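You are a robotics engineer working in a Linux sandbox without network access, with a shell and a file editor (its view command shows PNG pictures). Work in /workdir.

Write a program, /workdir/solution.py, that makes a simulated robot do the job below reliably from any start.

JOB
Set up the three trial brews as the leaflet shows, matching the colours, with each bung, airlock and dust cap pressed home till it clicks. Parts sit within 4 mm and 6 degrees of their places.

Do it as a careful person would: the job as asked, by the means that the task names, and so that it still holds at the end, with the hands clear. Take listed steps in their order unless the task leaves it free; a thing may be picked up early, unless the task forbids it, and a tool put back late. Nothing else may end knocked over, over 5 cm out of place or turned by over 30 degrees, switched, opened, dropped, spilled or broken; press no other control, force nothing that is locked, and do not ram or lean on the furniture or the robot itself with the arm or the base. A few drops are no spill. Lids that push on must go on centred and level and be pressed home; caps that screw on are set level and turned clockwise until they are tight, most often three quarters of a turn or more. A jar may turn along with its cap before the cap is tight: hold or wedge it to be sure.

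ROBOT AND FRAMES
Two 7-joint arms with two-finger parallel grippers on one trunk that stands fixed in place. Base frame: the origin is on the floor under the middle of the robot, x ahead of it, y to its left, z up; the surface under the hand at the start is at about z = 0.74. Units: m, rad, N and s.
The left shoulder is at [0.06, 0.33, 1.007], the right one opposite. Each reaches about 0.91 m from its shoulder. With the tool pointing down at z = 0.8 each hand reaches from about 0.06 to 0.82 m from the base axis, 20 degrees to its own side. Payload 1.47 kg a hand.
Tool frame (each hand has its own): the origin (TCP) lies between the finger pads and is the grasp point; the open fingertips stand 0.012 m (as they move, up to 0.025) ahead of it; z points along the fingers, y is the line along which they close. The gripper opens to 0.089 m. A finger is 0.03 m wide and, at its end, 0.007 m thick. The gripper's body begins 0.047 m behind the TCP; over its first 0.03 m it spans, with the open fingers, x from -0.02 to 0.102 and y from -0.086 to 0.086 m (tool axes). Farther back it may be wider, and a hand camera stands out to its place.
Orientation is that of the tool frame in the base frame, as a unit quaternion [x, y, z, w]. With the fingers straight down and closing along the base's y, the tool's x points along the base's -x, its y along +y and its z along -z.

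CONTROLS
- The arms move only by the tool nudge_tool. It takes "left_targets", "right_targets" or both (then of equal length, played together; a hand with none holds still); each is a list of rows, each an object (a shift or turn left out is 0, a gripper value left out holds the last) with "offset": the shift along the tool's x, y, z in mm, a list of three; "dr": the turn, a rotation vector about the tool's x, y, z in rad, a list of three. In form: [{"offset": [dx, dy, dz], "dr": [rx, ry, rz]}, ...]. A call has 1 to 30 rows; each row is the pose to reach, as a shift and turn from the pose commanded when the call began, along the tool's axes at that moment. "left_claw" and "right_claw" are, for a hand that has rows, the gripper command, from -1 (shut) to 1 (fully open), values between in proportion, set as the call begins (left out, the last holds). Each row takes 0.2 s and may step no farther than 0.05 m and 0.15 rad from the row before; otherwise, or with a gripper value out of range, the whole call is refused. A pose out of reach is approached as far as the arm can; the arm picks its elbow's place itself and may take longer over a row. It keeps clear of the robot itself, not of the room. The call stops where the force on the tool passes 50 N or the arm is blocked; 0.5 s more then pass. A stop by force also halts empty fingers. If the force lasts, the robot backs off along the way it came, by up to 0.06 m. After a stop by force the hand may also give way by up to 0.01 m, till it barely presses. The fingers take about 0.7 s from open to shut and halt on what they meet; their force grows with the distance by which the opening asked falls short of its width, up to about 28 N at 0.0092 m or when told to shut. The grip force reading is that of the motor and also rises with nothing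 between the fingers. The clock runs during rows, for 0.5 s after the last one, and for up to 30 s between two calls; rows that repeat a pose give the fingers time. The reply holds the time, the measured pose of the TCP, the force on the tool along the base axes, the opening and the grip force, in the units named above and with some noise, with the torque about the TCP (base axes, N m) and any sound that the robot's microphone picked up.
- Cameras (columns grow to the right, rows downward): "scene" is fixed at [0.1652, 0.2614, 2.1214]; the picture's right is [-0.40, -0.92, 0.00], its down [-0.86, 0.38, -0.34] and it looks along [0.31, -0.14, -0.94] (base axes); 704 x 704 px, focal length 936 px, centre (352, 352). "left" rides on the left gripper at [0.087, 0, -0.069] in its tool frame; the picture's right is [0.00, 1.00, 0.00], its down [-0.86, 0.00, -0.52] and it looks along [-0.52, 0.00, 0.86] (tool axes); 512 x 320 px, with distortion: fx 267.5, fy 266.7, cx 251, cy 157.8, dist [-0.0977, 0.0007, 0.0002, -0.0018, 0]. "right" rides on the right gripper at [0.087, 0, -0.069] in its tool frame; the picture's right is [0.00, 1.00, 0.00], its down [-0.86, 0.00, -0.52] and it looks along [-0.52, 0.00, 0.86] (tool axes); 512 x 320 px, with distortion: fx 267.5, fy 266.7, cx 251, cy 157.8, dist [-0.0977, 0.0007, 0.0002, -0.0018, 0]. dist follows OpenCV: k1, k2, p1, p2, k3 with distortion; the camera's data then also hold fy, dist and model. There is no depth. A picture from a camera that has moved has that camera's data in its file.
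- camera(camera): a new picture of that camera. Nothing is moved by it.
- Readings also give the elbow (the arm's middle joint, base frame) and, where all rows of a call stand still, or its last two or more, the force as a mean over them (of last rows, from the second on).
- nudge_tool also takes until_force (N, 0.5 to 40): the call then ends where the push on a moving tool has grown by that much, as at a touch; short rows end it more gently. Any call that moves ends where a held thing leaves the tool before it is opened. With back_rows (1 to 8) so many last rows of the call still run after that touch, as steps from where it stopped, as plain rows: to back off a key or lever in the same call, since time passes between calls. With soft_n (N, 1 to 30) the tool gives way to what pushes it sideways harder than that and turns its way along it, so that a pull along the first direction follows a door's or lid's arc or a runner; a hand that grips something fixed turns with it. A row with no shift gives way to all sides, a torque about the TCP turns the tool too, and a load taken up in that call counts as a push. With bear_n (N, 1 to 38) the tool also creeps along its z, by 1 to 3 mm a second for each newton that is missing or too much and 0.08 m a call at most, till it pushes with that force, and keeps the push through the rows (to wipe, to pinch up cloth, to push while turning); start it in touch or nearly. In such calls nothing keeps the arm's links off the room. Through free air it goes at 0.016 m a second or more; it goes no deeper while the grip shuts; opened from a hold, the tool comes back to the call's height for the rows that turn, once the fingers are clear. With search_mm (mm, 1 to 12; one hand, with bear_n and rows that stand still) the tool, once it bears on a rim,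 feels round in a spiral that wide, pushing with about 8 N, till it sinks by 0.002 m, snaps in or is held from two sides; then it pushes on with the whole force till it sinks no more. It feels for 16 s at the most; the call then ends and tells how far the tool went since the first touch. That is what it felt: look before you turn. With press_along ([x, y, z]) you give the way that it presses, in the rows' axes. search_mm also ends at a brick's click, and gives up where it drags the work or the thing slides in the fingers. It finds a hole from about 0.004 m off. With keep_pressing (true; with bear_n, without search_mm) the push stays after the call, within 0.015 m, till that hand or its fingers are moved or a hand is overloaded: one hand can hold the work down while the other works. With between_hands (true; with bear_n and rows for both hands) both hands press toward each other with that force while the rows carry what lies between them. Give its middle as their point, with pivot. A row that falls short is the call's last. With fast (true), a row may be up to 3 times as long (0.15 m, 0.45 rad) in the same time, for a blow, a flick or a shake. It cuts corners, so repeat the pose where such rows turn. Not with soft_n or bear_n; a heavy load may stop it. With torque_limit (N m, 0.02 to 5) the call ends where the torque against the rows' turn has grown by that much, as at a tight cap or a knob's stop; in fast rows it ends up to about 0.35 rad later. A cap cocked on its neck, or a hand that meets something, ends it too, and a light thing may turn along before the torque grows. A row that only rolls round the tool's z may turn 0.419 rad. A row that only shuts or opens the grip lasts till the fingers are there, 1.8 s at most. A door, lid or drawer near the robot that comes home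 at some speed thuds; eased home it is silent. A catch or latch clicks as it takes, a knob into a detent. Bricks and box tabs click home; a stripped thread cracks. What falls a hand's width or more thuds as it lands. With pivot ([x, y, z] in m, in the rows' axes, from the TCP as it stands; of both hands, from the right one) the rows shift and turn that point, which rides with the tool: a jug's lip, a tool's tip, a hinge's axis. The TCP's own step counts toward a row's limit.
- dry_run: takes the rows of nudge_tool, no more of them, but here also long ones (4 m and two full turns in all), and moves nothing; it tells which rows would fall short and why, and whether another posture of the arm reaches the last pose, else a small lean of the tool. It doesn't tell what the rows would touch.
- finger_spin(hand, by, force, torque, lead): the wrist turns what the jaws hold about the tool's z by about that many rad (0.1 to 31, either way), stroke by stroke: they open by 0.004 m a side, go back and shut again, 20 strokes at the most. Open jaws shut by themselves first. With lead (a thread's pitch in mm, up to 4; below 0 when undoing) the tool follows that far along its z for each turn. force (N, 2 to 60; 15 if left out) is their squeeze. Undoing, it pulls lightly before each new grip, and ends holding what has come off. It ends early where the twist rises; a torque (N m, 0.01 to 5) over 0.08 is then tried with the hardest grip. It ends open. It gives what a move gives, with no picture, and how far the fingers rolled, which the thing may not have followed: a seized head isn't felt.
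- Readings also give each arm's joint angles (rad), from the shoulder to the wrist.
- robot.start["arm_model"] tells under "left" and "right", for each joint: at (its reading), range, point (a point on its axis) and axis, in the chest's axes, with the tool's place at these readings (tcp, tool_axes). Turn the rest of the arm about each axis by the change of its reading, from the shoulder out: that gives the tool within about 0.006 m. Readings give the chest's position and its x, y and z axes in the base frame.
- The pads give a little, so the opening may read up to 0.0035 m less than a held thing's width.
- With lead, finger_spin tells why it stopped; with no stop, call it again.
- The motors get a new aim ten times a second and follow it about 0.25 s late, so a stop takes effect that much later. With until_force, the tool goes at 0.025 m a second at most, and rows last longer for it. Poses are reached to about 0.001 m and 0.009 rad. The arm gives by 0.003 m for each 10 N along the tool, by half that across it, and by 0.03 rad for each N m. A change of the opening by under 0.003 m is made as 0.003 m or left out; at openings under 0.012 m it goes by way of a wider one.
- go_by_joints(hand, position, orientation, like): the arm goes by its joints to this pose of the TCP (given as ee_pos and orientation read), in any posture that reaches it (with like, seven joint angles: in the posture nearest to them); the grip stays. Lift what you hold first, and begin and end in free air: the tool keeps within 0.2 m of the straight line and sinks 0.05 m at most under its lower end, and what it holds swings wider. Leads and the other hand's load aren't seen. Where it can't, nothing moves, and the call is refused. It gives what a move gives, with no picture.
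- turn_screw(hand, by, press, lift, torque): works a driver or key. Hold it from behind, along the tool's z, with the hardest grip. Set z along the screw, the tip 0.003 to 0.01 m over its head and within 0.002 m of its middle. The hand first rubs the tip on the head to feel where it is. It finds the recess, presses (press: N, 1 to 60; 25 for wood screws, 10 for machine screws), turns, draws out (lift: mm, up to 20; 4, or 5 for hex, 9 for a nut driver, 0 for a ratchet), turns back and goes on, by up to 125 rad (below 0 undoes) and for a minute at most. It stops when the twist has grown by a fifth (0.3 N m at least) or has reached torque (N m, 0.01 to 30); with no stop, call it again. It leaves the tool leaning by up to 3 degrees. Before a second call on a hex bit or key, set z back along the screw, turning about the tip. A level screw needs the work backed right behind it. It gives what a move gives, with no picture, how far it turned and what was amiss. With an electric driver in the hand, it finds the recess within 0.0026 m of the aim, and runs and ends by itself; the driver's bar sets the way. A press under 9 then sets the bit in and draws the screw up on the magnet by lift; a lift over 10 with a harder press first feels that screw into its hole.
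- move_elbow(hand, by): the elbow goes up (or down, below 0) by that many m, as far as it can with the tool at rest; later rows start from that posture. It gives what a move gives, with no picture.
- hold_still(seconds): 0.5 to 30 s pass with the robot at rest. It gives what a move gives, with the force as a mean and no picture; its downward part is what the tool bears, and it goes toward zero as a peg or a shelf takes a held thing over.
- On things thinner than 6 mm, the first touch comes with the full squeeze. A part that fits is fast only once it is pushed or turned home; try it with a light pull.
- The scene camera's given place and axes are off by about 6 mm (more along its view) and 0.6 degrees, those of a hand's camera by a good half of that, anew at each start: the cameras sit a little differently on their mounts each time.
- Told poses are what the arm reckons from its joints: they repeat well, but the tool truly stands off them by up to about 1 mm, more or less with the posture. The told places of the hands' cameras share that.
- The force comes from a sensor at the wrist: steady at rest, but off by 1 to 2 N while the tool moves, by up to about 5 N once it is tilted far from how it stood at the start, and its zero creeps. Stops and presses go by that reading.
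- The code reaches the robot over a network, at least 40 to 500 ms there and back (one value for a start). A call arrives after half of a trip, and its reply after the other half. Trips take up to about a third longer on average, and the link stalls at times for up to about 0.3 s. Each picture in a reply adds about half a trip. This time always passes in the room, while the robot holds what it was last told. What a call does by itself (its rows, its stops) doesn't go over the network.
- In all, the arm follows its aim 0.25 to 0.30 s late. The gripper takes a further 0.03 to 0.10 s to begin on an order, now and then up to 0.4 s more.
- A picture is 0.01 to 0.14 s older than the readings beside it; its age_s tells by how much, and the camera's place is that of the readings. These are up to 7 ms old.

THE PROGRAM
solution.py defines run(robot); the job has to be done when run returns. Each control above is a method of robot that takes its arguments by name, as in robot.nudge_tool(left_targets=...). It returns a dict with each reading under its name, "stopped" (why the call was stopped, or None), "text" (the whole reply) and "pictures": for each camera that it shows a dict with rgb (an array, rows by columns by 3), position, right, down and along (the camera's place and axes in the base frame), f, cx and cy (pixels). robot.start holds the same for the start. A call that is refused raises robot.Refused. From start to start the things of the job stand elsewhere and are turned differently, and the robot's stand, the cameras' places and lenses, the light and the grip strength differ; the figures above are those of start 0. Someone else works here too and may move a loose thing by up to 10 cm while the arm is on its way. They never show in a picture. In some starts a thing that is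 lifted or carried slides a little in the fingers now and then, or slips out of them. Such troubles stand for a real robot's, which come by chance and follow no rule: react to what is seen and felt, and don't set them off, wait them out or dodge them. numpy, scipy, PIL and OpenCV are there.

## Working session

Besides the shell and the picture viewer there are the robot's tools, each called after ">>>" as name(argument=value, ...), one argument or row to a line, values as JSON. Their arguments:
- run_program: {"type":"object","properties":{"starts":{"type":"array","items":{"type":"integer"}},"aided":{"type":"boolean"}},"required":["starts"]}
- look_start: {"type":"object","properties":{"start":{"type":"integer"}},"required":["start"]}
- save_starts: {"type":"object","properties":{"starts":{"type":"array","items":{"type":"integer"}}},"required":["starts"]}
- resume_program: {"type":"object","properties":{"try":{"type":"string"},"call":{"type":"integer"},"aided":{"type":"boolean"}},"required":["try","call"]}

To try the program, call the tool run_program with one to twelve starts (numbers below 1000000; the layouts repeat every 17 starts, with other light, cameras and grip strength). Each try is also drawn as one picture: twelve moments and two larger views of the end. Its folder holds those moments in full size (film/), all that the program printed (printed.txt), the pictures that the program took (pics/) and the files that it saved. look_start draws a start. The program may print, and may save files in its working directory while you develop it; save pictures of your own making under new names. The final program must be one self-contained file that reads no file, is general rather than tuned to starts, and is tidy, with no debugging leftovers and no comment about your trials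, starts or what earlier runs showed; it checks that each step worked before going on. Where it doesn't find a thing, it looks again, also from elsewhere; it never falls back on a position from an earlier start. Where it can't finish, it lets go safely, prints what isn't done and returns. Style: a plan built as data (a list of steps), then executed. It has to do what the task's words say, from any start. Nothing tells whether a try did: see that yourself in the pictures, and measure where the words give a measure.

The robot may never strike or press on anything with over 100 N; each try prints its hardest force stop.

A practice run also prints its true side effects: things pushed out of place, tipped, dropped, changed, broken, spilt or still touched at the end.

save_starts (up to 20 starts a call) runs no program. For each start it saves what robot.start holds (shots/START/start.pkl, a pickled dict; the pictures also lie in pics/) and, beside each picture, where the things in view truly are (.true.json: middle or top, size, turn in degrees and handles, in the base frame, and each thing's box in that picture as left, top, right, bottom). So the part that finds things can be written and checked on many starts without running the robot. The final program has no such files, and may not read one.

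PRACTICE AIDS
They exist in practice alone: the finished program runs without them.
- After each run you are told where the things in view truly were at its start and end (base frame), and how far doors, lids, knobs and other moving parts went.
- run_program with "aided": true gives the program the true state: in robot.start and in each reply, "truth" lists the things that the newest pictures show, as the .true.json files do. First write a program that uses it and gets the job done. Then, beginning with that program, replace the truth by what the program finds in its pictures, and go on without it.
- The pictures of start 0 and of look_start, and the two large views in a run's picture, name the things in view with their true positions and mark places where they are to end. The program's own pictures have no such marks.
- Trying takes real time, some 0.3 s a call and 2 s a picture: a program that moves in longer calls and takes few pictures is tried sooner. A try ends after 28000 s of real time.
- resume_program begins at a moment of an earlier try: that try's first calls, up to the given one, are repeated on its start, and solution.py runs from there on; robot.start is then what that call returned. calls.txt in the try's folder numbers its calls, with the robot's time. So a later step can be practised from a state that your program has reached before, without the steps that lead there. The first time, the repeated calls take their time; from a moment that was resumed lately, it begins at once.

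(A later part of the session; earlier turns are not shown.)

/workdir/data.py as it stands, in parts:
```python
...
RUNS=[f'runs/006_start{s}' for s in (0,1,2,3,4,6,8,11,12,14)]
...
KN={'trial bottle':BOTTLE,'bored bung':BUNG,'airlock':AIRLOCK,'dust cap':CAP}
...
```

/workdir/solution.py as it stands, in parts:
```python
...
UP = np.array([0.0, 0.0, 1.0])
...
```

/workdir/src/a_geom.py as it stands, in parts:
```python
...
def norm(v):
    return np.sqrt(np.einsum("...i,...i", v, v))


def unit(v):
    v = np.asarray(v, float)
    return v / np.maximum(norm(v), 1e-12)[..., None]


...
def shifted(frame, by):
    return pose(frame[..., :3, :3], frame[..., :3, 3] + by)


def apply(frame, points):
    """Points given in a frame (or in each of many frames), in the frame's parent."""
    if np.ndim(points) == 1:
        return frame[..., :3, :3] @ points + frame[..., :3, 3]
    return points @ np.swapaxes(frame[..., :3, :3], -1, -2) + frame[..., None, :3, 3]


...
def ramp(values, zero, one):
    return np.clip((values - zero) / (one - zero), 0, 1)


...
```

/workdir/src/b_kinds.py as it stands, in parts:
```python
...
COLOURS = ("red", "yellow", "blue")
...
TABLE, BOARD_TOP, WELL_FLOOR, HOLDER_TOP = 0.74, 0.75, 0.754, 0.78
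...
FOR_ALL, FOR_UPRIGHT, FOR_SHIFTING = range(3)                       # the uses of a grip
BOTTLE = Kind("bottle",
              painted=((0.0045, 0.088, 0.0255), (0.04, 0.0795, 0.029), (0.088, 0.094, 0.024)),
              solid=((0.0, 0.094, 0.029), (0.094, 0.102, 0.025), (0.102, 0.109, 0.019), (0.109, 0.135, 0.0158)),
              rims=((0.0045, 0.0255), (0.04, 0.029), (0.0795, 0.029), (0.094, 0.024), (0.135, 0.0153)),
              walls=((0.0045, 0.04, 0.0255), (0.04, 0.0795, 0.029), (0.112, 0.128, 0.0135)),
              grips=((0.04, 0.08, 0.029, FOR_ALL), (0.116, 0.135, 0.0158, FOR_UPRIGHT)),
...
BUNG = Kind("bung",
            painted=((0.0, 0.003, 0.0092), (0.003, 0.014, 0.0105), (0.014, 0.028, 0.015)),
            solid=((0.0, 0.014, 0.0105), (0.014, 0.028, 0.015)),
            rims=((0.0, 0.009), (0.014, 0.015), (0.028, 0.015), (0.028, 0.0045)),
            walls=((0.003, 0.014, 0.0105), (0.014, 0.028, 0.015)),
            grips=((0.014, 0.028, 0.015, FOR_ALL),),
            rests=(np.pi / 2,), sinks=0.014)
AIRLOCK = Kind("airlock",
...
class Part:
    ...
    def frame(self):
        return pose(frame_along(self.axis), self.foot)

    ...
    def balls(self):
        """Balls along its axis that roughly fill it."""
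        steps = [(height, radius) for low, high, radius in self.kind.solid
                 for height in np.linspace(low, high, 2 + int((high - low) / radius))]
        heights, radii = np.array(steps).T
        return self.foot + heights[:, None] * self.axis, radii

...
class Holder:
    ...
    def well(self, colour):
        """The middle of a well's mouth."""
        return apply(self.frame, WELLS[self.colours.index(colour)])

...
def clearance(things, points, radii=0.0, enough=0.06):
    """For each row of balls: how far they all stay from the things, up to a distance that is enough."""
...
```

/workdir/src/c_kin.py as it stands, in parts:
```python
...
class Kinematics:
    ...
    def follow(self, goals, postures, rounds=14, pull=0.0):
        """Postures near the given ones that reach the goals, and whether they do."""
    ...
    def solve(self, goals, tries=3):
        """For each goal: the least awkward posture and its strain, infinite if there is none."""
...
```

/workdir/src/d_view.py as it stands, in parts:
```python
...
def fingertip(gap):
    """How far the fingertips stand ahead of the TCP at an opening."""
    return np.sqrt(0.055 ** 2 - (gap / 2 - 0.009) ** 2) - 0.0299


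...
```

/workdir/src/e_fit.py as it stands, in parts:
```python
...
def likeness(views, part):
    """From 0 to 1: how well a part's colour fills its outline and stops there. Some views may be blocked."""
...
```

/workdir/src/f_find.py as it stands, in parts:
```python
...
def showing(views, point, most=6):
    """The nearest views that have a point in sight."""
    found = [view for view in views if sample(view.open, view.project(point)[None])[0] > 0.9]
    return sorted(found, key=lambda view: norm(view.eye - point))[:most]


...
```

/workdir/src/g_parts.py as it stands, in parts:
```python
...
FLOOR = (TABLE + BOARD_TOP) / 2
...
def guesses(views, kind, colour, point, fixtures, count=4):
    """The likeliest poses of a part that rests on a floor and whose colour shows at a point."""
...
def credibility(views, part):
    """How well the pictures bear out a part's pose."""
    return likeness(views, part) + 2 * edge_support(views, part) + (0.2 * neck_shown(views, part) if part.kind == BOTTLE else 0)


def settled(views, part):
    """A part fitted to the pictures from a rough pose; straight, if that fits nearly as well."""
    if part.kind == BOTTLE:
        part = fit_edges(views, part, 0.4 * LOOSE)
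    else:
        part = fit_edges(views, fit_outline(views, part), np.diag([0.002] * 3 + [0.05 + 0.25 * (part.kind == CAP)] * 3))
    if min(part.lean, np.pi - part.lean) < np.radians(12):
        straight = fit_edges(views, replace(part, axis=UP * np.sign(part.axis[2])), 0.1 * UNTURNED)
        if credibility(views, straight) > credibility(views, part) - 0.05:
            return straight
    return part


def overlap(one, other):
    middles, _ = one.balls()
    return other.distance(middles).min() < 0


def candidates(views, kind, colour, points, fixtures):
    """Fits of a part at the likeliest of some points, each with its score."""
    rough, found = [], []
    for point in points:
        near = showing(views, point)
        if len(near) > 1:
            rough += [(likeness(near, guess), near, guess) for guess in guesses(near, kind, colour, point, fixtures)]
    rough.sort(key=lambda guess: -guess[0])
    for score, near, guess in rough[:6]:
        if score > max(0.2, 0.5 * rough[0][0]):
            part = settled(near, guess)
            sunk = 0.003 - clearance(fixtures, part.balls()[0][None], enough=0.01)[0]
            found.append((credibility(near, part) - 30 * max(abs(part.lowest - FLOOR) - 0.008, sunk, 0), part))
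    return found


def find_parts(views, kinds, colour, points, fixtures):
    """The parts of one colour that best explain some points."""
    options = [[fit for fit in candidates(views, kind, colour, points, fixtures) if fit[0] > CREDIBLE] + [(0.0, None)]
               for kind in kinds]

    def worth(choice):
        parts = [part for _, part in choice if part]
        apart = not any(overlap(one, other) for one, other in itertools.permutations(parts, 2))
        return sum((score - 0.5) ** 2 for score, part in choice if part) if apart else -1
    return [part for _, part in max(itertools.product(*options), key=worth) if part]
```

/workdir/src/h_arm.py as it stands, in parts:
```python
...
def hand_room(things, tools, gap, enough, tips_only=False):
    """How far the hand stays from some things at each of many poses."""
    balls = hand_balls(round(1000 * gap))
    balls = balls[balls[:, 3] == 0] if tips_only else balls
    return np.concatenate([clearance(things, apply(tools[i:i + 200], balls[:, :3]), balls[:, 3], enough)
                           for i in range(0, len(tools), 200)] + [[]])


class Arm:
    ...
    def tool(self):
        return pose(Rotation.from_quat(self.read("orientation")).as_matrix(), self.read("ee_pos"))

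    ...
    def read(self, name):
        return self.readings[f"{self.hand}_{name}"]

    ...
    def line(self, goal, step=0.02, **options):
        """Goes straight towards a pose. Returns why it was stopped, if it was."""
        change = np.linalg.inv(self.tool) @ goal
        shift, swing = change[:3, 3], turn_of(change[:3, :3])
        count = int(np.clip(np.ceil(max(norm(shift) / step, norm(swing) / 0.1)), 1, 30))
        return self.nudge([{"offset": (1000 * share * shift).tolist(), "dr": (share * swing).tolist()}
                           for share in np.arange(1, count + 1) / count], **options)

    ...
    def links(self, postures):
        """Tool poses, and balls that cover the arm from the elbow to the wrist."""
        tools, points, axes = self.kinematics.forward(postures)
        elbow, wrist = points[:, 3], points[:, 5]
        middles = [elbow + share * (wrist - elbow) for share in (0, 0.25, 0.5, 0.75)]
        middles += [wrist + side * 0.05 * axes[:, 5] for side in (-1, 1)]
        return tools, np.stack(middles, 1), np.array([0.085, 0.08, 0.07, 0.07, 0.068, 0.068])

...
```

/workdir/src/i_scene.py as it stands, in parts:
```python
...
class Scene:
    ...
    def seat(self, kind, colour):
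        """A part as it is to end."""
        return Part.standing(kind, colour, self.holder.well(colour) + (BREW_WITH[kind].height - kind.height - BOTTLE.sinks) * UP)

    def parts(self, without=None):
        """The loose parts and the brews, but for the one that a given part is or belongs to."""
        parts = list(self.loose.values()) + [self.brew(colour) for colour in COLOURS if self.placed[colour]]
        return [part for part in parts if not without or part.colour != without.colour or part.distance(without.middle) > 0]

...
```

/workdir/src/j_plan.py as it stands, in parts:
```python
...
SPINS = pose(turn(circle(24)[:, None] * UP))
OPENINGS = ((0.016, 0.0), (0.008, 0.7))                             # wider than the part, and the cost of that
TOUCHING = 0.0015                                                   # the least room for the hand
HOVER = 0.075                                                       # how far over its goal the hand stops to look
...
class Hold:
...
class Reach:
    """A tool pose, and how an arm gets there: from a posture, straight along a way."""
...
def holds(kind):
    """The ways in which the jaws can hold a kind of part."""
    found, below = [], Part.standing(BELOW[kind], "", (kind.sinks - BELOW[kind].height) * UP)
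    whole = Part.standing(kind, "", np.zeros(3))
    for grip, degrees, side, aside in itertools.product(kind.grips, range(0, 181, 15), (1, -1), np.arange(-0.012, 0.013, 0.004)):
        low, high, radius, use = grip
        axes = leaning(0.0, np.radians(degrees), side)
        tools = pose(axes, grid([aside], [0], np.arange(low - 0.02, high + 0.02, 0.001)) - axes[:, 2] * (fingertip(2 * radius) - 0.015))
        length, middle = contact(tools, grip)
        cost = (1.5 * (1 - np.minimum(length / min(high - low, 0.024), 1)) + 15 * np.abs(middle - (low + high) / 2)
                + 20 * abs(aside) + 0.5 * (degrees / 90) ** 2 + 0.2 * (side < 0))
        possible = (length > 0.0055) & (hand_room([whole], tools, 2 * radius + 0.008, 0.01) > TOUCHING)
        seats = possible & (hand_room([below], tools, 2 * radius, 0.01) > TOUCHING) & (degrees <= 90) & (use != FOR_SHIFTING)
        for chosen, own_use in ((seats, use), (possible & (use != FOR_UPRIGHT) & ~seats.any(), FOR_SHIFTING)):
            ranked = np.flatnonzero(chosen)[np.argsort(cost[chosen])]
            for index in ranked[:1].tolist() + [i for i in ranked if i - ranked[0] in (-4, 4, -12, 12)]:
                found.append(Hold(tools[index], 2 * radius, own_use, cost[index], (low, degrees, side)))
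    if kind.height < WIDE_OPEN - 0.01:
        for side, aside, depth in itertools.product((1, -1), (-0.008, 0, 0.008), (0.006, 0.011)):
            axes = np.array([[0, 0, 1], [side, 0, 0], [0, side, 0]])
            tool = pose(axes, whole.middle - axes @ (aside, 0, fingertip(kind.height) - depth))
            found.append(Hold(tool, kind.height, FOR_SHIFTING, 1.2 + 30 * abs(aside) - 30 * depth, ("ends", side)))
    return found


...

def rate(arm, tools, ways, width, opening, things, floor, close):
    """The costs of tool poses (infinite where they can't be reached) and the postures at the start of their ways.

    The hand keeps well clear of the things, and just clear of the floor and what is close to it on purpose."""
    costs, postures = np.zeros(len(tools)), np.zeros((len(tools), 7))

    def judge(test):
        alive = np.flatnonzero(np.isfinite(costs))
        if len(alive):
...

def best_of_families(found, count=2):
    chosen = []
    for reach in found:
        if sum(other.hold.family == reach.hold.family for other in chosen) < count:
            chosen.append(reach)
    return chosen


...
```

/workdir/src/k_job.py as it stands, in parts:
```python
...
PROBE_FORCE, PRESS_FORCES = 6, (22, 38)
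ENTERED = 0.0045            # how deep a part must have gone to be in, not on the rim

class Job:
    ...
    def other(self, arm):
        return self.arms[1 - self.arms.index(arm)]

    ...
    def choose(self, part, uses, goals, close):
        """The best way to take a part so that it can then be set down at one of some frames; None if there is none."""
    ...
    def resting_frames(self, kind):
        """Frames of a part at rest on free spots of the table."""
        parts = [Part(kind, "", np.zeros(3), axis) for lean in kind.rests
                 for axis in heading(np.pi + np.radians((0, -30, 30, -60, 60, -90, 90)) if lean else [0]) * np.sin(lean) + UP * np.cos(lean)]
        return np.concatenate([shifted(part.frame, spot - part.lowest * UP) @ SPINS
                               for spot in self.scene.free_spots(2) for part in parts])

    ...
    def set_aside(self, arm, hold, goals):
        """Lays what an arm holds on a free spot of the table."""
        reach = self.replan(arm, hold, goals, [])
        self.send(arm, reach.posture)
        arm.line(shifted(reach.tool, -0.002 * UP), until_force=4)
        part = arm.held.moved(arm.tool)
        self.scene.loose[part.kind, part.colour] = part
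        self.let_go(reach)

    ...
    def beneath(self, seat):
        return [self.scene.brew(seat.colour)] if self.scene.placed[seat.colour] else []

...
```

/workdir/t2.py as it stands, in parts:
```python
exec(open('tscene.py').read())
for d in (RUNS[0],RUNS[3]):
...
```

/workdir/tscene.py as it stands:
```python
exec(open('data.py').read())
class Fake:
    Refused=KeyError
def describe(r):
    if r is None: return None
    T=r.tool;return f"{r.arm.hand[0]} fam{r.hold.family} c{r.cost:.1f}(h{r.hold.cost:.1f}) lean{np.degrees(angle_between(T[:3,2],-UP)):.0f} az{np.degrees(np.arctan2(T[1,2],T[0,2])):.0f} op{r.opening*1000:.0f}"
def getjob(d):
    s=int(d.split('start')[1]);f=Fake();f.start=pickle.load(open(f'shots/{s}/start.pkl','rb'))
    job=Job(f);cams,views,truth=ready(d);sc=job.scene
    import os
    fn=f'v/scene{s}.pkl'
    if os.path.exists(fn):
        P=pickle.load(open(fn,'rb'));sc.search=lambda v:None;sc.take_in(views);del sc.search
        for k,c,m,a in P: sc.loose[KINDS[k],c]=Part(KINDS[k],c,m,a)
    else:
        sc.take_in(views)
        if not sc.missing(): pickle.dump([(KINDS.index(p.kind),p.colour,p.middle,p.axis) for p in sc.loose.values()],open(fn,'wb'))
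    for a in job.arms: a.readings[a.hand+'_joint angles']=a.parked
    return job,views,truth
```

```bash
cd /workdir && python3 - <<'E'
import re
s=open('src/g_parts.py').read()
a=s.index('def candidates(');b=s.index('def find_parts(')
s=s[:a]+'''def alike(one, other, within=0.008):
    return norm(one.middle - other.middle) < within and one.axis @ other.axis > 0.85


def candidates(views, kind, colour, points, fixtures):
    """Fits of a part at some points, each with its score."""
    tried, found = [], []
    for point in points:
        near = showing(views, point)
        rough = [(likeness(near, guess), guess) for guess in guesses(near, kind, colour, point, fixtures)] if len(near) > 1 else []
        for score, guess in rough:
            if score > max(0.2, 0.6 * max(score for score, _ in rough)) and not any(alike(guess, other) for other in tried):
                part = settled(near, guess)
                tried += [guess, part]
                sunk = 0.003 - clearance(fixtures, part.balls()[0][None], enough=0.01)[0]
                found.append((credibility(near, part) - 30 * max(abs(part.lowest - FLOOR) - 0.008, sunk, 0), part))
    return sorted(found, key=lambda fit: -fit[0])[:8]


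'''+s[b:]
open('src/g_parts.py','w').write(s)
E
cat > t.py <<'E'
exec(open('tscene.py').read())
import os
def report(parts,truth,views):
    out=[]
    for name,K in KN.items():
        ts=[t for t in truth if t['name']==name]
        for c in COLOURS:
            p=parts.get((K,c))
            if p is None: out.append(f'  {c} {K.name}: MISSING');continue
            t=min(ts,key=lambda t:norm(p.middle-t['centre']));e=(p.middle-t['centre'])*1000;dt=np.degrees(p.lean)-t['tilt']
            cr=credibility(showing(views,p.middle),p)
            if norm(e)>3 or abs(dt)>6 or cr<1.2: out.append(f'  {c} {K.name}: cred {cr:.2f} err {e.round(1)} tilt {np.degrees(p.lean):.0f} true {t["tilt"]} at {t["centre"]}')
    return out
for d in RUNS[int(sys.argv[1])::2]:
    fn=f"v/scene{d.split('start')[1]}.pkl"
    if os.path.exists(fn): os.remove(fn)
    t0=time.time();job,views,truth=getjob(d)
    print(d,round(time.time()-t0));print('\n'.join(report(job.scene.loose,truth,views)),flush=True)
E
export OMP_NUM_THREADS=1 OPENBLAS_NUM_THREADS=1; python3 t.py 0 > o0.txt 2>&1 & python3 t.py 1 > o1.txt 2>&1; wait; cat o0.txt o1.txt
```

```text
runs/006_start0 37
  yellow airlock: cred 1.03 err [-0.7 -0.6  1.1] tilt 90 true 90 at [0.844, -0.195, 0.754]
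  blue airlock: cred 1.10 err [-0.5  0.   0.5] tilt 88 true 90 at [0.695, -0.258, 0.765]
runs/006_start2 39
  red airlock: cred 1.17 err [ 3.4  0.3 -1. ] tilt 90 true 90 at [0.764, -0.09, 0.755]
  yellow airlock: cred 1.08 err [ 2.9 -2.4 -2.7] tilt 75 true 75 at [0.699, -0.455, 0.759]
  blue airlock: cred 1.11 err [ 2.2  0.9 -0.9] tilt 89 true 90 at [0.838, -0.285, 0.755]
runs/006_start4 44
  yellow bottle: cred 1.12 err [ 0.9 -1.1 -0.7] tilt 0 true 0 at [0.554, 0.303, 0.817]
runs/006_start8 41
  red bung: cred 1.36 err [ 4.1  0.2 -3.5] tilt 73 true 70 at [0.549, -0.313, 0.755]
  yellow bung: cred 1.20 err [ 3.2  0.8 -1.2] tilt 180 true 180 at [0.517, -0.18, 0.754]
  blue bung: cred 1.17 err [3.6 1.9 2.5] tilt 70 true 90 at [0.542, -0.244, 0.755]
  red airlock: cred 1.11 err [ 2.1  1.6 -1.1] tilt 0 true 1 at [0.775, -0.161, 0.788]
  yellow airlock: cred 0.85 err [3.1 1.5 2. ] tilt 90 true 90 at [0.836, -0.224, 0.754]
  blue airlock: cred 0.90 err [3.2 0.3 2.3] tilt 95 true 90 at [0.835, -0.308, 0.754]
  red dust cap: cred 1.41 err [ 3.6  0.9 -2.3] tilt 0 true 0 at [0.617, -0.275, 0.756]
  yellow dust cap: cred 1.36 err [ 4.7  0.3 -1.9] tilt 0 true 0 at [0.656, -0.358, 0.756]
runs/006_start12 40
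  yellow airlock: cred 1.18 err [3.  0.3 1.5] tilt 88 true 90 at [0.495, -0.315, 0.765]
  blue airlock: cred 1.12 err [2.2 0.1 1.7] tilt 6 true 7 at [0.651, -0.368, 0.787]
  red dust cap: cred 1.76 err [2.  0.2 2.4] tilt 0 true 0 at [0.597, -0.265, 0.756]
  yellow dust cap: cred 1.60 err [2.2 0.3 2.7] tilt 0 true 0 at [0.573, -0.332, 0.756]
runs/006_start1 39
  yellow airlock: cred 1.15 err [0.3 0.7 1.3] tilt 90 true 90 at [0.683, -0.229, 0.764]
runs/006_start3 36
  red bottle: cred 1.18 err [-0.3 -1.  -0.9] tilt 0 true 0 at [0.7, 0.326, 0.817]
  blue bottle: cred 1.09 err [-1.1 -1.3 -0.3] tilt 0 true 0 at [0.625, 0.239, 0.817]
  red airlock: cred 1.11 err [-1.3 -2.7  2.1] tilt 91 true 90 at [0.899, -0.271, 0.754]
  blue airlock: cred 1.11 err [-0.3 -2.8 -1.8] tilt 80 true 78 at [0.769, -0.498, 0.758]
runs/006_start6 43
  yellow airlock: cred 1.14 err [-0.9  0.4 -0.4] tilt 49 true 50 at [0.751, -0.267, 0.775]
  blue airlock: cred 1.11 err [ 0.5 -0.6 -1.2] tilt 0 true 0 at [0.703, -0.341, 0.788]
runs/006_start11 33
  red bottle: cred 1.19 err [-0.3  0.3  0.3] tilt 0 true 0 at [0.591, 0.197, 0.817]
  blue bottle: cred 1.18 err [-0.7  0.7  0.7] tilt 0 true 0 at [0.5, 0.201, 0.817]
  yellow airlock: cred 1.09 err [ 1.2 -0.8  0.2] tilt 91 true 90 at [0.616, -0.498, 0.765]
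  blue airlock: cred 1.12 err [0.8 0.9 0.4] tilt 91 true 90 at [0.71, -0.527, 0.755]
runs/006_start14 39
  red airlock: cred 1.16 err [-2.4  2.1 -0.4] tilt 69 true 71 at [0.834, -0.139, 0.759]
  yellow airlock: cred 0.98 err [-0.5  1.2 -0.8] tilt 89 true 90 at [0.851, -0.217, 0.755]
```

```bash
cd /workdir && cat > t2.py <<'E'
exec(open('tscene.py').read())
for K in (CAP,BUNG):
  for deg in (0,15,90):
    print(K.name,deg)
    for h in holds(K):
        if h.family[1]==deg and h.family[-1]==1 and h.use==0:
            tips=apply(h.tool,np.array([[x,0,fingertip(h.width)] for x in (-.016,.016)]))
            print('   ',(1000*h.tool[:3,3]).round(0),(1000*tips[:,[0,2]]).round(0).tolist(),round(h.cost,2))
E
python3 t2.py | head -120
```

```text
dust cap 0
    [-8.  0.  3.] [[-24.0, -21.0], [8.0, -21.0]] 0.16
    [-8.  0.  7.] [[-24.0, -17.0], [8.0, -17.0]] 0.16
    [-8.  0. 15.] [[-24.0, -9.0], [8.0, -9.0]] 0.16
    [-8.  0. -1.] [[-24.0, -25.0], [8.0, -25.0]] 0.65
    [-4.  0.  3.] [[-20.0, -21.0], [12.0, -21.0]] 0.08
    [-4.  0.  7.] [[-20.0, -17.0], [12.0, -17.0]] 0.08
    [-4.  0. 15.] [[-20.0, -9.0], [12.0, -9.0]] 0.08
    [-4.  0. -1.] [[-20.0, -25.0], [12.0, -25.0]] 0.57
    [0. 0. 3.] [[-16.0, -21.0], [16.0, -21.0]] 0.0
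    [0. 0. 7.] [[-16.0, -17.0], [16.0, -17.0]] 0.0
    [ 0.  0. 15.] [[-16.0, -9.0], [16.0, -9.0]] 0.0
    [ 0.  0. -1.] [[-16.0, -25.0], [16.0, -25.0]] 0.49
    [4. 0. 3.] [[-12.0, -21.0], [20.0, -21.0]] 0.08
    [4. 0. 7.] [[-12.0, -17.0], [20.0, -17.0]] 0.08
    [ 4.  0. 15.] [[-12.0, -9.0], [20.0, -9.0]] 0.08
    [ 4.  0. -1.] [[-12.0, -25.0], [20.0, -25.0]] 0.57
    [8. 0. 3.] [[-8.0, -21.0], [24.0, -21.0]] 0.16
    [8. 0. 7.] [[-8.0, -17.0], [24.0, -17.0]] 0.16
    [ 8.  0. 15.] [[-8.0, -9.0], [24.0, -9.0]] 0.16
    [ 8.  0. -1.] [[-8.0, -25.0], [24.0, -25.0]] 0.65
dust cap 15
    [-14.   0.  20.] [[-24.0, -8.0], [7.0, 1.0]] 0.25
    [-14.   0.  16.] [[-24.0, -12.0], [7.0, -3.0]] 0.75
    [-14.   0.  24.] [[-24.0, -4.0], [7.0, 5.0]] 0.75
    [-10.   0.   5.] [[-20.0, -23.0], [11.0, -14.0]] 0.17
    [-10.   0.   9.] [[-20.0, -19.0], [11.0, -10.0]] 0.17
    [-10.   0.  17.] [[-20.0, -11.0], [11.0, -2.0]] 0.17
    [-10.   0.   1.] [[-20.0, -27.0], [11.0, -18.0]] 0.67
    [-6.  0.  2.] [[-16.0, -26.0], [15.0, -17.0]] 0.09
    [-6.  0.  6.] [[-16.0, -22.0], [15.0, -13.0]] 0.09
    [-6.  0. 14.] [[-16.0, -14.0], [15.0, -5.0]] 0.09
    [-6.  0. -2.] [[-16.0, -30.0], [15.0, -21.0]] 0.59
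    [-2.  0.  3.] [[-12.0, -25.0], [19.0, -16.0]] 0.01
    [-2.  0.  7.] [[-12.0, -21.0], [19.0, -12.0]] 0.01
    [-2.  0. 15.] [[-12.0, -13.0], [19.0, -4.0]] 0.01
    [-2.  0. -1.] [[-12.0, -29.0], [19.0, -20.0]] 0.51
    [2. 0. 4.] [[-8.0, -24.0], [23.0, -15.0]] 0.09
    [2. 0. 8.] [[-8.0, -20.0], [23.0, -11.0]] 0.09
    [ 2.  0. 16.] [[-8.0, -12.0], [23.0, -3.0]] 0.09
    [2. 0. 0.] [[-8.0, -28.0], [23.0, -19.0]] 0.59
    [6. 0. 6.] [[-4.0, -22.0], [27.0, -13.0]] 0.17
    [ 6.  0. 10.] [[-4.0, -18.0], [27.0, -9.0]] 0.17
    [ 6.  0. 18.] [[-4.0, -10.0], [27.0, -1.0]] 0.17
    [6. 0. 2.] [[-4.0, -26.0], [27.0, -17.0]] 0.67
    [10.  0.  7.] [[0.0, -21.0], [31.0, -12.0]] 0.25
    [10.  0. 11.] [[0.0, -17.0], [31.0, -8.0]] 0.25
    [10.  0.  3.] [[0.0, -25.0], [31.0, -16.0]] 0.75
dust cap 90
    [-17.   0.  -3.] [[7.0, -19.0], [7.0, 13.0]] 0.66
    [-17.   0.   1.] [[7.0, -15.0], [7.0, 17.0]] 0.66
    [-17.   0.   9.] [[7.0, -7.0], [7.0, 25.0]] 0.66
    [-17.   0.  -7.] [[7.0, -23.0], [7.0, 9.0]] 1.15
    [-13.   0.  -3.] [[11.0, -19.0], [11.0, 13.0]] 0.58
    [-13.   0.   1.] [[11.0, -15.0], [11.0, 17.0]] 0.58
    [-13.   0.   9.] [[11.0, -7.0], [11.0, 25.0]] 0.58
    [-13.   0.  -7.] [[11.0, -23.0], [11.0, 9.0]] 1.07
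    [-9.  0. -3.] [[15.0, -19.0], [15.0, 13.0]] 0.5
    [-9.  0.  1.] [[15.0, -15.0], [15.0, 17.0]] 0.5
    [-9.  0.  9.] [[15.0, -7.0], [15.0, 25.0]] 0.5
    [-9.  0. -7.] [[15.0, -23.0], [15.0, 9.0]] 0.99
    [-5.  0. -3.] [[19.0, -19.0], [19.0, 13.0]] 0.58
    [-5.  0.  1.] [[19.0, -15.0], [19.0, 17.0]] 0.58
    [-5.  0.  9.] [[19.0, -7.0], [19.0, 25.0]] 0.58
    [-5.  0. -7.] [[19.0, -23.0], [19.0, 9.0]] 1.07
    [-1.  0. -3.] [[23.0, -19.0], [23.0, 13.0]] 0.66
    [-1.  0.  1.] [[23.0, -15.0], [23.0, 17.0]] 0.66
    [-1.  0.  9.] [[23.0, -7.0], [23.0, 25.0]] 0.66
    [-1.  0. -7.] [[23.0, -23.0], [23.0, 9.0]] 1.15
    [ 3.  0. -3.] [[27.0, -19.0], [27.0, 13.0]] 0.74
    [3. 0. 1.] [[27.0, -15.0], [27.0, 17.0]] 0.74
    [3. 0. 9.] [[27.0, -7.0], [27.0, 25.0]] 0.74
    [ 3.  0. -7.] [[27.0, -23.0], [27.0, 9.0]] 1.23
bung 0
    [-8.  0. 41.] [[-24.0, 16.0], [8.0, 16.0]] 0.39
    [-8.  0. 45.] [[-24.0, 20.0], [8.0, 20.0]] 0.85
    [-4.  0. 41.] [[-20.0, 16.0], [12.0, 16.0]] 0.31
    [-4.  0. 45.] [[-20.0, 20.0], [12.0, 20.0]] 0.77
    [ 0.  0. 41.] [[-16.0, 16.0], [16.0, 16.0]] 0.23
    [ 0.  0. 45.] [[-16.0, 20.0], [16.0, 20.0]] 0.69
    [ 4.  0. 41.] [[-12.0, 16.0], [20.0, 16.0]] 0.31
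    [ 4.  0. 45.] [[-12.0, 20.0], [20.0, 20.0]] 0.77
    [ 8.  0. 41.] [[-8.0, 16.0], [24.0, 16.0]] 0.39
    [ 8.  0. 45.] [[-8.0, 20.0], [24.0, 20.0]] 0.85
bung 15
    [-15.   0.  39.] [[-24.0, 11.0], [7.0, 20.0]] 0.83
    [-11.   0.  39.] [[-20.0, 11.0], [11.0, 20.0]] 0.63
    [-11.   0.  43.] [[-20.0, 15.0], [11.0, 24.0]] 1.09
    [-7.  0. 41.] [[-16.0, 13.0], [15.0, 22.0]] 0.67
    [-3.  0. 42.] [[-12.0, 14.0], [19.0, 23.0]] 0.59
    [ 1.  0. 43.] [[-8.0, 15.0], [23.0, 24.0]] 0.55
    [ 1.  0. 47.] [[-8.0, 19.0], [23.0, 28.0]] 1.01
    [ 5.  0. 44.] [[-4.0, 16.0], [27.0, 25.0]] 0.63
    [ 5.  0. 48.] [[-4.0, 20.0], [27.0, 29.0]] 1.09
bung 90
    [-18.   0.  32.] [[7.0, 16.0], [7.0, 48.0]] 0.89
    [-18.   0.  36.] [[7.0, 20.0], [7.0, 52.0]] 1.35
    [-14.   0.  33.] [[11.0, 17.0], [11.0, 49.0]] 0.92
    [-14.   0.  37.] [[11.0, 21.0], [11.0, 53.0]] 1.38
    [-10.   0.  33.] [[15.0, 17.0], [15.0, 49.0]] 0.84
    [-10.   0.  37.] [[15.0, 21.0], [15.0, 53.0]] 1.3
    [-6.  0. 33.] [[19.0, 17.0], [19.0, 49.0]] 0.92
    [-6.  0. 37.] [[19.0, 21.0], [19.0, 53.0]] 1.38
    [-2.  0. 33.] [[23.0, 17.0], [23.0, 49.0]] 1.0
    [-2.  0. 37.] [[23.0, 21.0], [23.0, 53.0]] 1.46
    [ 2.  0. 33.] [[27.0, 17.0], [27.0, 49.0]] 1.08
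    [ 2.  0. 37.] [[27.0, 21.0], [27.0, 53.0]] 1.54
```

```bash
cd /workdir && python3 - <<'E'
s=open('src/j_plan.py').read()
old=s[s.index("        for chosen, own_use in ((seats, use)"):s.index("    if kind.height < WIDE_OPEN")]
new='''        for chosen, own_use in ((seats, use), (possible & (use != FOR_UPRIGHT) & ~seats.any(), FOR_SHIFTING)):
            found += [Hold(tools[i], 2 * radius, own_use, cost[i], (low, degrees, side)) for i in np.flatnonzero(chosen)]
'''
s=s.replace(old,new)
s=s.replace("np.arange(low - 0.02, high + 0.02, 0.001)) - axes","np.arange(low - 0.02, high + 0.02, (high - low) / 12)) - axes")
old=s[s.index("def rate("):s.index("def best_of_families")]
new='''def rate(arm, tools, ways, costs, groups, width, opening, things, floor, close):
    """Adds to the costs of tool poses, and gives the postures at the start of their ways.

    The hand keeps well clear of the things, and just clear of the floor and what is close to it on purpose.
    Costs turn infinite where a pose can't be reached, or where its group has better ones."""
    postures = np.zeros((len(tools), 7))

    def judge(test, kept=len(tools)):
        order = np.lexsort((costs, groups))
        costs[order[np.arange(len(order)) - np.searchsorted(groups[order], groups[order]) >= kept]] = np.inf
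        alive = np.flatnonzero(np.isfinite(costs))
        if len(alive):
            costs[alive] += test(alive)

    def penalty(room, ample):
        return np.where(room > TOUCHING, ramp(room, ample, TOUCHING) ** 2, np.inf)

    def reachable(alive):
        there, strain = arm.kinematics.solve(tools[alive], 2)
        postures[alive], reached = arm.kinematics.follow(shifted(tools[alive], ways[alive]), there, 6)
        room = np.minimum(*(clearance(things + floor, *arm.links(ends)[1:]) for ends in (there, postures[alive])))
        return np.where(reached, strain + arm.kinematics.strain(postures[alive]) / 2, np.inf) + penalty(room, 0.04)

    def along_way(alive):
        poses = [shifted(tools[alive], share * ways[alive]) for share in (0, 0.2, 0.5, 1)]
        return (2 * penalty(np.min([hand_room(things, at, opening, 0.012) for at in poses], 0), 0.012)
                + penalty(np.min([hand_room(floor + close, at, opening, 0.004) for at in poses], 0), 0.0035))

    judge(lambda alive: np.where((tools[alive, 2, 2] < 0.05) & (np.abs(tools[alive, 2, 1]) < 0.55), 2 * np.abs(tools[alive, 2, 1]), np.inf))
    judge(lambda alive: penalty(hand_room(floor, tools[alive], width, 0.004, tips_only=True), 0.0035))
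    judge(lambda alive: 0.5 * penalty(hand_room(things, tools[alive], opening, 0.008, tips_only=True), 0.008), kept=40)
    judge(along_way, kept=4)
    judge(reachable, kept=2)
    return postures


def reaches(arm, frames, options, things, floor, close, openings=OPENINGS):
    """The best way to reach each of some holds on a part that may be at any of some frames, the best first."""
    best = {}
    for width, (spare, extra) in itertools.product({hold.width for hold in options}, openings):
        own = [hold for hold in options if hold.width == width]
        if min((reach.cost for reach in best.values()), default=np.inf) < extra + 0.5 and extra:
            continue
        tools = (frames @ np.array([hold.tool for hold in own])[:, None]).reshape(-1, 4, 4)
        across = tools[:, :3, 1]
        ways, opening = HOVER * unit(UP - across * across[:, 2:]), min(width + spare, WIDE_OPEN)
        families = np.unique([str(hold.family) for hold in own], return_inverse=True)[1]
        groups = (families[:, None] * len(frames) + np.arange(len(frames))).ravel()
        costs = np.repeat([hold.cost + extra for hold in own], len(frames))
        postures = rate(arm, tools, ways, costs, groups, width, opening, things, floor, close)
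        costs += 0.1 * norm(postures - arm.posture)
        for i in np.flatnonzero(np.isfinite(costs)):
            hold = own[i // len(frames)]
            if hold not in best or costs[i] < best[hold].cost:
                best[hold] = Reach(arm, tools[i], ways[i], postures[i], opening, costs[i], hold)
    return sorted(best.values(), key=lambda reach: reach.cost)


'''
s=s.replace(old,new)
open('src/j_plan.py','w').write(s)
E
cat > tplan.py <<'E'
exec(open('tscene.py').read())
for k in KINDS:
    t0=time.time();H=holds(k);print(k.name,len(H),[sum(h.use==u for h in H) for u in range(3)],round(time.time()-t0,1),sorted({h.family[1] for h in H if h.use==0}))
for d in RUNS[int(sys.argv[1])::2]:
    job,views,truth=getjob(d);sc=job.scene;print(d);T=0
    for kind in KINDS:
        for c in sorted(COLOURS,key=lambda c:-sc.loose[kind,c].lean):
            t0=time.time();part=sc.loose[kind,c];seat=sc.seat(kind,c)
            cost,pick,put=job.choose(part,(0,1),seat.frame@SPINS,job.beneath(seat));T+=time.time()-t0
            if cost>3 or time.time()-t0>6: print(f'  {str(part):16s} {np.degrees(part.lean):3.0f} {part.middle[:2].round(2)} {cost:.1f}',describe(pick),'|',describe(put),round(time.time()-t0,1),flush=True)
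            if cost>7:
                t0=time.time();c2,p2,u2=job.choose(part,(0,1,2),job.resting_frames(kind),[]);print(f'        shift {c2:.1f}',describe(p2),'|',describe(u2),u2 and u2.tool[:3,3],round(time.time()-t0,1))
            del sc.loose[kind,c];sc.placed[c].append(kind)
    print('  time',round(T))
E
export OMP_NUM_THREADS=1 OPENBLAS_NUM_THREADS=1; python3 tplan.py 0 > o0.txt 2>&1 & python3 tplan.py 1 > o1.txt 2>&1; wait; cat o0.txt o1.txt
```

```text
bottle 1426 [312, 896, 218] 0.6 [45, 60, 75, 90]
bung 2852 [252, 0, 2600] 0.5 [0, 15, 30, 45, 60, 75, 90]
airlock 2316 [888, 0, 1428] 0.8 [0, 15, 30, 45, 60, 75, 90]
dust cap 4654 [2504, 0, 2150] 0.6 [0, 15, 30, 45, 60, 75, 90]
runs/006_start0
  yellow bung       91 [ 0.59 -0.12] inf None | None 0.1
        shift 1.5 r fam(0.014, 105, -1) c1.3(h1.0) lean14 az89 op46 | r fam(0.014, 105, -1) c1.2(h1.0) lean15 az150 op46 [ 0.4553 -0.2502  0.7724] 0.9
  red bung          67 [ 0.76 -0.13] 3.4 r fam(0.014, 60, -1) c3.1(h1.3) lean15 az-35 op46 | r fam(0.014, 60, -1) c1.6(h1.3) lean60 az120 op46 0.4
  yellow airlock    90 [ 0.84 -0.2 ] inf None | None 0.2
        shift 6.8 r fam(0.0, 90, 1) c6.5(h0.8) lean15 az3 op16 | r fam(0.0, 90, 1) c1.1(h0.8) lean0 az-0 op24 [ 0.455  -0.2865  0.7729] 0.9
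  blue airlock      88 [ 0.69 -0.26] 4.4 r fam(0.024, 90, 1) c2.6(h0.8) lean2 az70 op46 | r fam(0.024, 90, 1) c2.6(h0.8) lean90 az90 op46 0.4
  time 14
runs/006_start2
  yellow bottle     89 [0.82 0.21] inf None | None 0.2
        shift 1.9 l fam(0.04, 120, 1) c1.5(h1.3) lean31 az8 op74 | l fam(0.04, 120, 1) c1.6(h1.3) lean30 az-120 op74 [ 0.4003 -0.2258  0.7825] 0.6
  blue airlock      89 [ 0.84 -0.28] 6.1 r fam(0.024, 75, -1) c5.8(h1.9) lean20 az29 op46 | r fam(0.024, 75, -1) c2.3(h1.9) lean75 az120 op46 0.3
  time 13
runs/006_start4
  time 17
runs/006_start8
  yellow bung      180 [ 0.52 -0.18] inf None | None 0.1
        shift inf None | None None 1.8
  blue airlock      95 [ 0.84 -0.31] 7.2 r fam(0.024, 90, 1) c6.6(h0.8) lean16 az-23 op38 | r fam(0.024, 90, 1) c1.4(h0.8) lean90 az120 op46 0.2
        shift 3.0 r fam(0.0, 90, 1) c2.8(h0.8) lean16 az-23 op24 | r fam(0.0, 90, 1) c1.1(h0.8) lean0 az-0 op24 [ 0.455  -0.2815  0.7729] 1.2
  yellow airlock    90 [ 0.84 -0.22] inf None | None 0.1
        shift 5.0 r fam(0.0, 90, 1) c4.7(h0.8) lean15 az7 op16 | r fam(0.0, 90, 1) c1.1(h0.8) lean0 az-0 op24 [ 0.455  -0.2815  0.7729] 1.1
  red dust cap       0 [ 0.62 -0.27] inf None | None 1.9
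        shift 1.0 r fam(0.0, 0, 1) c0.9(h0.7) lean0 az0 op52 | r fam(0.0, 0, 1) c0.9(h0.7) lean0 az0 op52 [ 0.455  -0.245   0.7705] 2.3
  time 14
runs/006_start12
  blue bottle       89 [0.35 0.41] 3.1 l fam(0.04, 75, 1) c2.0(h0.5) lean21 az-44 op74 | l fam(0.04, 75, 1) c1.5(h0.5) lean75 az30 op74 0.6
  time 16
bottle 1426 [312, 896, 218] 0.6 [45, 60, 75, 90]
bung 2852 [252, 0, 2600] 0.5 [0, 15, 30, 45, 60, 75, 90]
airlock 2316 [888, 0, 1428] 0.8 [0, 15, 30, 45, 60, 75, 90]
dust cap 4654 [2504, 0, 2150] 0.7 [0, 15, 30, 45, 60, 75, 90]
runs/006_start1
  yellow bottle     77 [0.61 0.2 ] 3.1 l fam(0.04, 90, 1) c1.3(h0.5) lean20 az-140 op74 | l fam(0.04, 90, 1) c2.3(h0.5) lean90 az-90 op74 0.3
  yellow airlock    90 [ 0.68 -0.23] 4.3 r fam(0.024, 90, -1) c3.8(h0.9) lean15 az-95 op46 | r fam(0.024, 90, -1) c1.4(h0.9) lean90 az90 op46 0.3
  blue airlock      87 [ 0.71 -0.33] inf None | None 0.2
        shift 1.5 r fam(0.0, 75, 1) c1.3(h1.0) lean12 az-73 op24 | r fam(0.0, 75, 1) c1.2(h1.0) lean15 az-90 op24 [ 0.45   -0.2889  0.7725] 1.5
  time 14
runs/006_start3
  red airlock       91 [ 0.9  -0.27] inf None | None 0.2
        shift 5.4 r fam('ends', -1) c5.3(h1.0) lean30 az-2 op88 | r fam('ends', -1) c1.2(h1.0) lean0 az15 op88 [ 0.455 -0.25   0.767] 0.8
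  blue airlock      80 [ 0.77 -0.5 ] 3.3 r fam(0.024, 90, 1) c2.7(h0.7) lean10 az52 op46 | r fam(0.024, 90, 1) c1.3(h0.7) lean90 az90 op46 0.5
  time 18
runs/006_start6
  time 19
runs/006_start11
  yellow bung      180 [ 0.42 -0.52] inf None | None 0.1
        shift inf None | None None 2.4
  yellow airlock    91 [ 0.62 -0.5 ] inf None | None 0.2
        shift 1.6 r fam('ends', -1) c1.5(h1.3) lean1 az-84 op88 | r fam('ends', -1) c1.4(h1.3) lean15 az180 op88 [ 0.3954 -0.225   0.7687] 1.2
  time 15
runs/006_start14
  yellow bottle     90 [0.74 0.19] 3.4 l fam(0.04, 60, 1) c3.1(h0.3) lean33 az64 op74 | l fam(0.04, 60, 1) c0.6(h0.3) lean60 az-15 op74 0.3
  yellow airlock    89 [ 0.85 -0.22] inf None | None 0.1
        shift 3.8 r fam('ends', -1) c3.7(h1.3) lean30 az2 op88 | r fam('ends', -1) c1.4(h1.3) lean0 az15 op88 [ 0.458 -0.255  0.767] 0.6
  time 15
```

```bash
cd /workdir && python3 - <<'E'
s=open('src/k_job.py').read()
s=s.replace('''        return np.concatenate([shifted(part.frame, spot - part.lowest * UP) @ SPINS''','''        return np.concatenate([shifted(part.frame, spot + (LAID_FROM * (kind != BOTTLE) - part.lowest) * UP) @ SPINS''')
s=s.replace('''arm.line(shifted(reach.tool, -0.002 * UP), until_force=4)''','''arm.line(shifted(reach.tool, -(LAID_FROM + 0.003) * UP), until_force=4)''')
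s=s.replace('''ENTERED = ''','''LAID_FROM = 0.008           # how far the fingertips may stand below a small part that is laid down
ENTERED = ''')
open('src/k_job.py','w').write(s)
E
cat > t2.py <<'E'
exec(open('tscene.py').read())
for d in (RUNS[6],RUNS[7]):
    job,views,truth=getjob(d);sc=job.scene
    for c in COLOURS: del sc.loose[BOTTLE,c];sc.placed[c].append(BOTTLE)
    part=sc.loose[BUNG,'yellow']
    c2,p2,u2=job.choose(part,(0,1,2),job.resting_frames(BUNG),[]);print(f'        shift {c2:.1f}',describe(p2),'|',describe(u2))
job,views,truth=getjob(RUNS[6]);sc=job.scene
for k in KINDS[:3]:
    for c in COLOURS: del sc.loose[k,c];sc.placed[c].append(k)
part=sc.loose[CAP,'red'];print(part.middle,sc.holder.colours,[sc.holder.well(c) for c in COLOURS])
seat=sc.seat(CAP,'red')
for arm in job.arms:
    things=job.things(arm,part);options=[h for h in holds(CAP) if h.use==0]
    picks=best_of_families(reaches(arm,part.frame@SPINS,options,things,sc.floor,[part]))
    print([describe(p) for p in picks])
    close=job.beneath(seat);things = [thing for thing in things if not any(isinstance(thing, Part) and overlap(thing, near) for near in close)]
    print([describe(p) for p in reaches(arm,seat.frame@SPINS,[p.hold for p in picks],things,sc.floor,close)])
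E
python3 t2.py
```

```text
        shift inf None | None
        shift 3.3 r fam(0.014, 120, -1) c3.2(h2.0) lean60 az75 op46 | r fam(0.014, 120, -1) c2.1(h2.0) lean30 az180 op46
[ 0.6206 -0.2741  0.7537] ('red', 'yellow', 'blue') [array([0.6964, 0.1008, 0.78  ]), array([0.6132, 0.0665, 0.78  ]), array([0.53  , 0.0322, 0.78  ])]
[]
[]
['r fam(0.0, 0, 1) c0.9(h0.7) lean0 az0 op52', 'r fam(0.0, 0, 1) c1.0(h0.8) lean0 az0 op52', 'r fam(0.0, 0, -1) c1.1(h0.9) lean0 az0 op52', 'r fam(0.0, 0, -1) c1.2(h1.0) lean0 az0 op52', 'r fam(0.0, 15, 1) c1.9(h1.0) lean15 az15 op52', 'r fam(0.0, 15, -1) c2.1(h1.2) lean15 az180 op52']
[]
```

```bash
cd /workdir && python3 - <<'E'
s=open('src/b_kinds.py').read()
s=s.replace("grips=((0.014, 0.028, 0.015, FOR_ALL),),\n            rests=(np.pi / 2,), sinks=0.014","grips=((0.014, 0.028, 0.015, FOR_ALL), (0.001, 0.014, 0.0105, FOR_SHIFTING)),\n            rests=(np.pi / 2,), sinks=0.014")
open('src/b_kinds.py','w').write(s)
s=open('src/g_parts.py').read()
s=s.replace('''        if credibility(views, straight) > credibility(views, part) - 0.05:
            return straight
''','''        if credibility(views, straight) > credibility(views, part) - 0.05:
            sag = min((TABLE - straight.lowest, BOARD_TOP - straight.lowest), key=abs)
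            return replace(straight, middle=straight.middle + sag * (abs(sag) < 0.004) * UP)
''')
open('src/g_parts.py','w').write(s)
E
cat > t2.py <<'E'
exec(open('tscene.py').read())
for d in (RUNS[6],RUNS[7]):
    job,views,truth=getjob(d);sc=job.scene
    for c in COLOURS: del sc.loose[BOTTLE,c];sc.placed[c].append(BOTTLE)
    part=sc.loose[BUNG,'yellow'];part.middle[2]=0.754
    c2,p2,u2=job.choose(part,(0,1,2),job.resting_frames(BUNG),[]);print(f'        shift {c2:.1f}',describe(p2),'|',describe(u2))
    for arm in job.arms:
        things=job.things(arm,part);options=[h for h in holds(BUNG)]
        picks=best_of_families(reaches(arm,part.frame@SPINS,options,things,sc.floor,[part]),1)
        print([describe(p) for p in picks])
E
python3 t2.py
```

```text
        shift 3.3 l fam(0.014, 120, -1) c3.2(h2.0) lean60 az-45 op46 | l fam(0.014, 120, -1) c2.1(h2.0) lean30 az180 op46
['l fam(0.001, 120, -1) c2.2(h1.8) lean60 az-45 op37', 'l fam(0.001, 135, 1) c2.3(h1.9) lean45 az0 op37', 'l fam(0.001, 165, 1) c2.4(h2.0) lean15 az-120 op37', 'l fam(0.001, 165, -1) c2.5(h2.2) lean15 az-45 op37', 'l fam(0.001, 135, -1) c2.5(h2.1) lean45 az-45 op37', 'l fam(0.001, 150, 1) c2.6(h2.2) lean30 az15 op37', 'l fam(0.014, 150, 1) c2.6(h2.3) lean30 az15 op46', 'l fam(0.014, 135, -1) c2.7(h2.1) lean45 az-45 op46', 'l fam(0.001, 150, -1) c2.7(h2.4) lean30 az-15 op37', 'l fam(0.014, 150, -1) c2.8(h2.5) lean30 az-15 op46', 'l fam(0.001, 180, 1) c2.8(h2.2) lean0 az135 op37', 'l fam(0.014, 165, 1) c2.9(h2.5) lean15 az15 op46', 'l fam(0.001, 180, -1) c2.9(h2.5) lean0 az-45 op37', 'l fam(0.014, 180, 1) c2.9(h2.5) lean0 az165 op46', 'l fam(0.014, 165, -1) c2.9(h2.7) lean15 az-45 op46', 'l fam(0.014, 120, -1) c3.1(h1.9) lean60 az-45 op46', 'l fam(0.014, 180, -1) c3.1(h2.7) lean0 az-15 op46']
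['r fam(0.001, 135, 1) c2.1(h1.9) lean45 az-120 op37', 'r fam(0.001, 165, 1) c2.2(h2.0) lean15 az-165 op37', 'r fam(0.001, 150, 1) c2.4(h2.2) lean30 az-165 op37', 'r fam(0.001, 180, 1) c2.4(h2.2) lean0 az-165 op37', 'r fam(0.001, 120, -1) c2.4(h1.8) lean60 az-15 op37', 'r fam(0.014, 150, 1) c2.4(h2.3) lean30 az-165 op46', 'r fam(0.001, 165, -1) c2.5(h2.2) lean15 az60 op37', 'r fam(0.001, 135, -1) c2.5(h2.1) lean45 az45 op37', 'r fam(0.001, 180, -1) c2.6(h2.4) lean0 az15 op37', 'r fam(0.014, 180, 1) c2.6(h2.5) lean0 az-165 op46', 'r fam(0.014, 165, 1) c2.7(h2.5) lean15 az-165 op46', 'r fam(0.014, 135, -1) c2.8(h2.1) lean45 az-60 op46', 'r fam(0.014, 180, -1) c2.8(h2.7) lean0 az15 op46', 'r fam(0.001, 150, -1) c2.8(h2.4) lean30 az-60 op37', 'r fam(0.014, 150, -1) c2.9(h2.5) lean30 az-60 op46', 'r fam(0.014, 165, -1) c3.0(h2.7) lean15 az60 op46', 'r fam(0.014, 120, -1) c3.3(h1.9) lean60 az-60 op46']
        shift 3.8 r fam(0.014, 120, -1) c3.7(h2.0) lean60 az75 op46 | r fam(0.014, 120, -1) c2.1(h2.0) lean30 az180 op46
[]
['r fam(0.001, 135, 1) c2.1(h1.9) lean45 az75 op37', 'r fam(0.001, 165, 1) c2.2(h2.0) lean15 az150 op37', 'r fam(0.001, 150, 1) c2.3(h2.2) lean30 az165 op37', 'r fam(0.001, 180, 1) c2.4(h2.2) lean0 az150 op37', 'r fam(0.014, 150, 1) c2.4(h2.3) lean30 az-150 op46', 'r fam(0.001, 165, -1) c2.5(h2.2) lean15 az-90 op37', 'r fam(0.001, 180, -1) c2.6(h2.4) lean0 az-30 op37', 'r fam(0.001, 120, -1) c2.6(h1.8) lean60 az15 op37', 'r fam(0.014, 180, 1) c2.6(h2.5) lean0 az150 op46', 'r fam(0.001, 135, -1) c2.6(h2.1) lean45 az15 op37', 'r fam(0.014, 165, 1) c2.7(h2.5) lean15 az165 op46', 'r fam(0.014, 180, -1) c2.8(h2.7) lean0 az-30 op46', 'r fam(0.014, 135, -1) c2.8(h2.1) lean45 az15 op46', 'r fam(0.001, 150, -1) c2.8(h2.4) lean30 az-120 op37', 'r fam(0.014, 150, -1)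 c2.9(h2.5) lean30 az-120 op46', 'r fam(0.014, 165, -1) c3.0(h2.7) lean15 az-90 op46', 'r fam(0.014, 120, -1) c3.6(h1.9) lean60 az15 op46']
```

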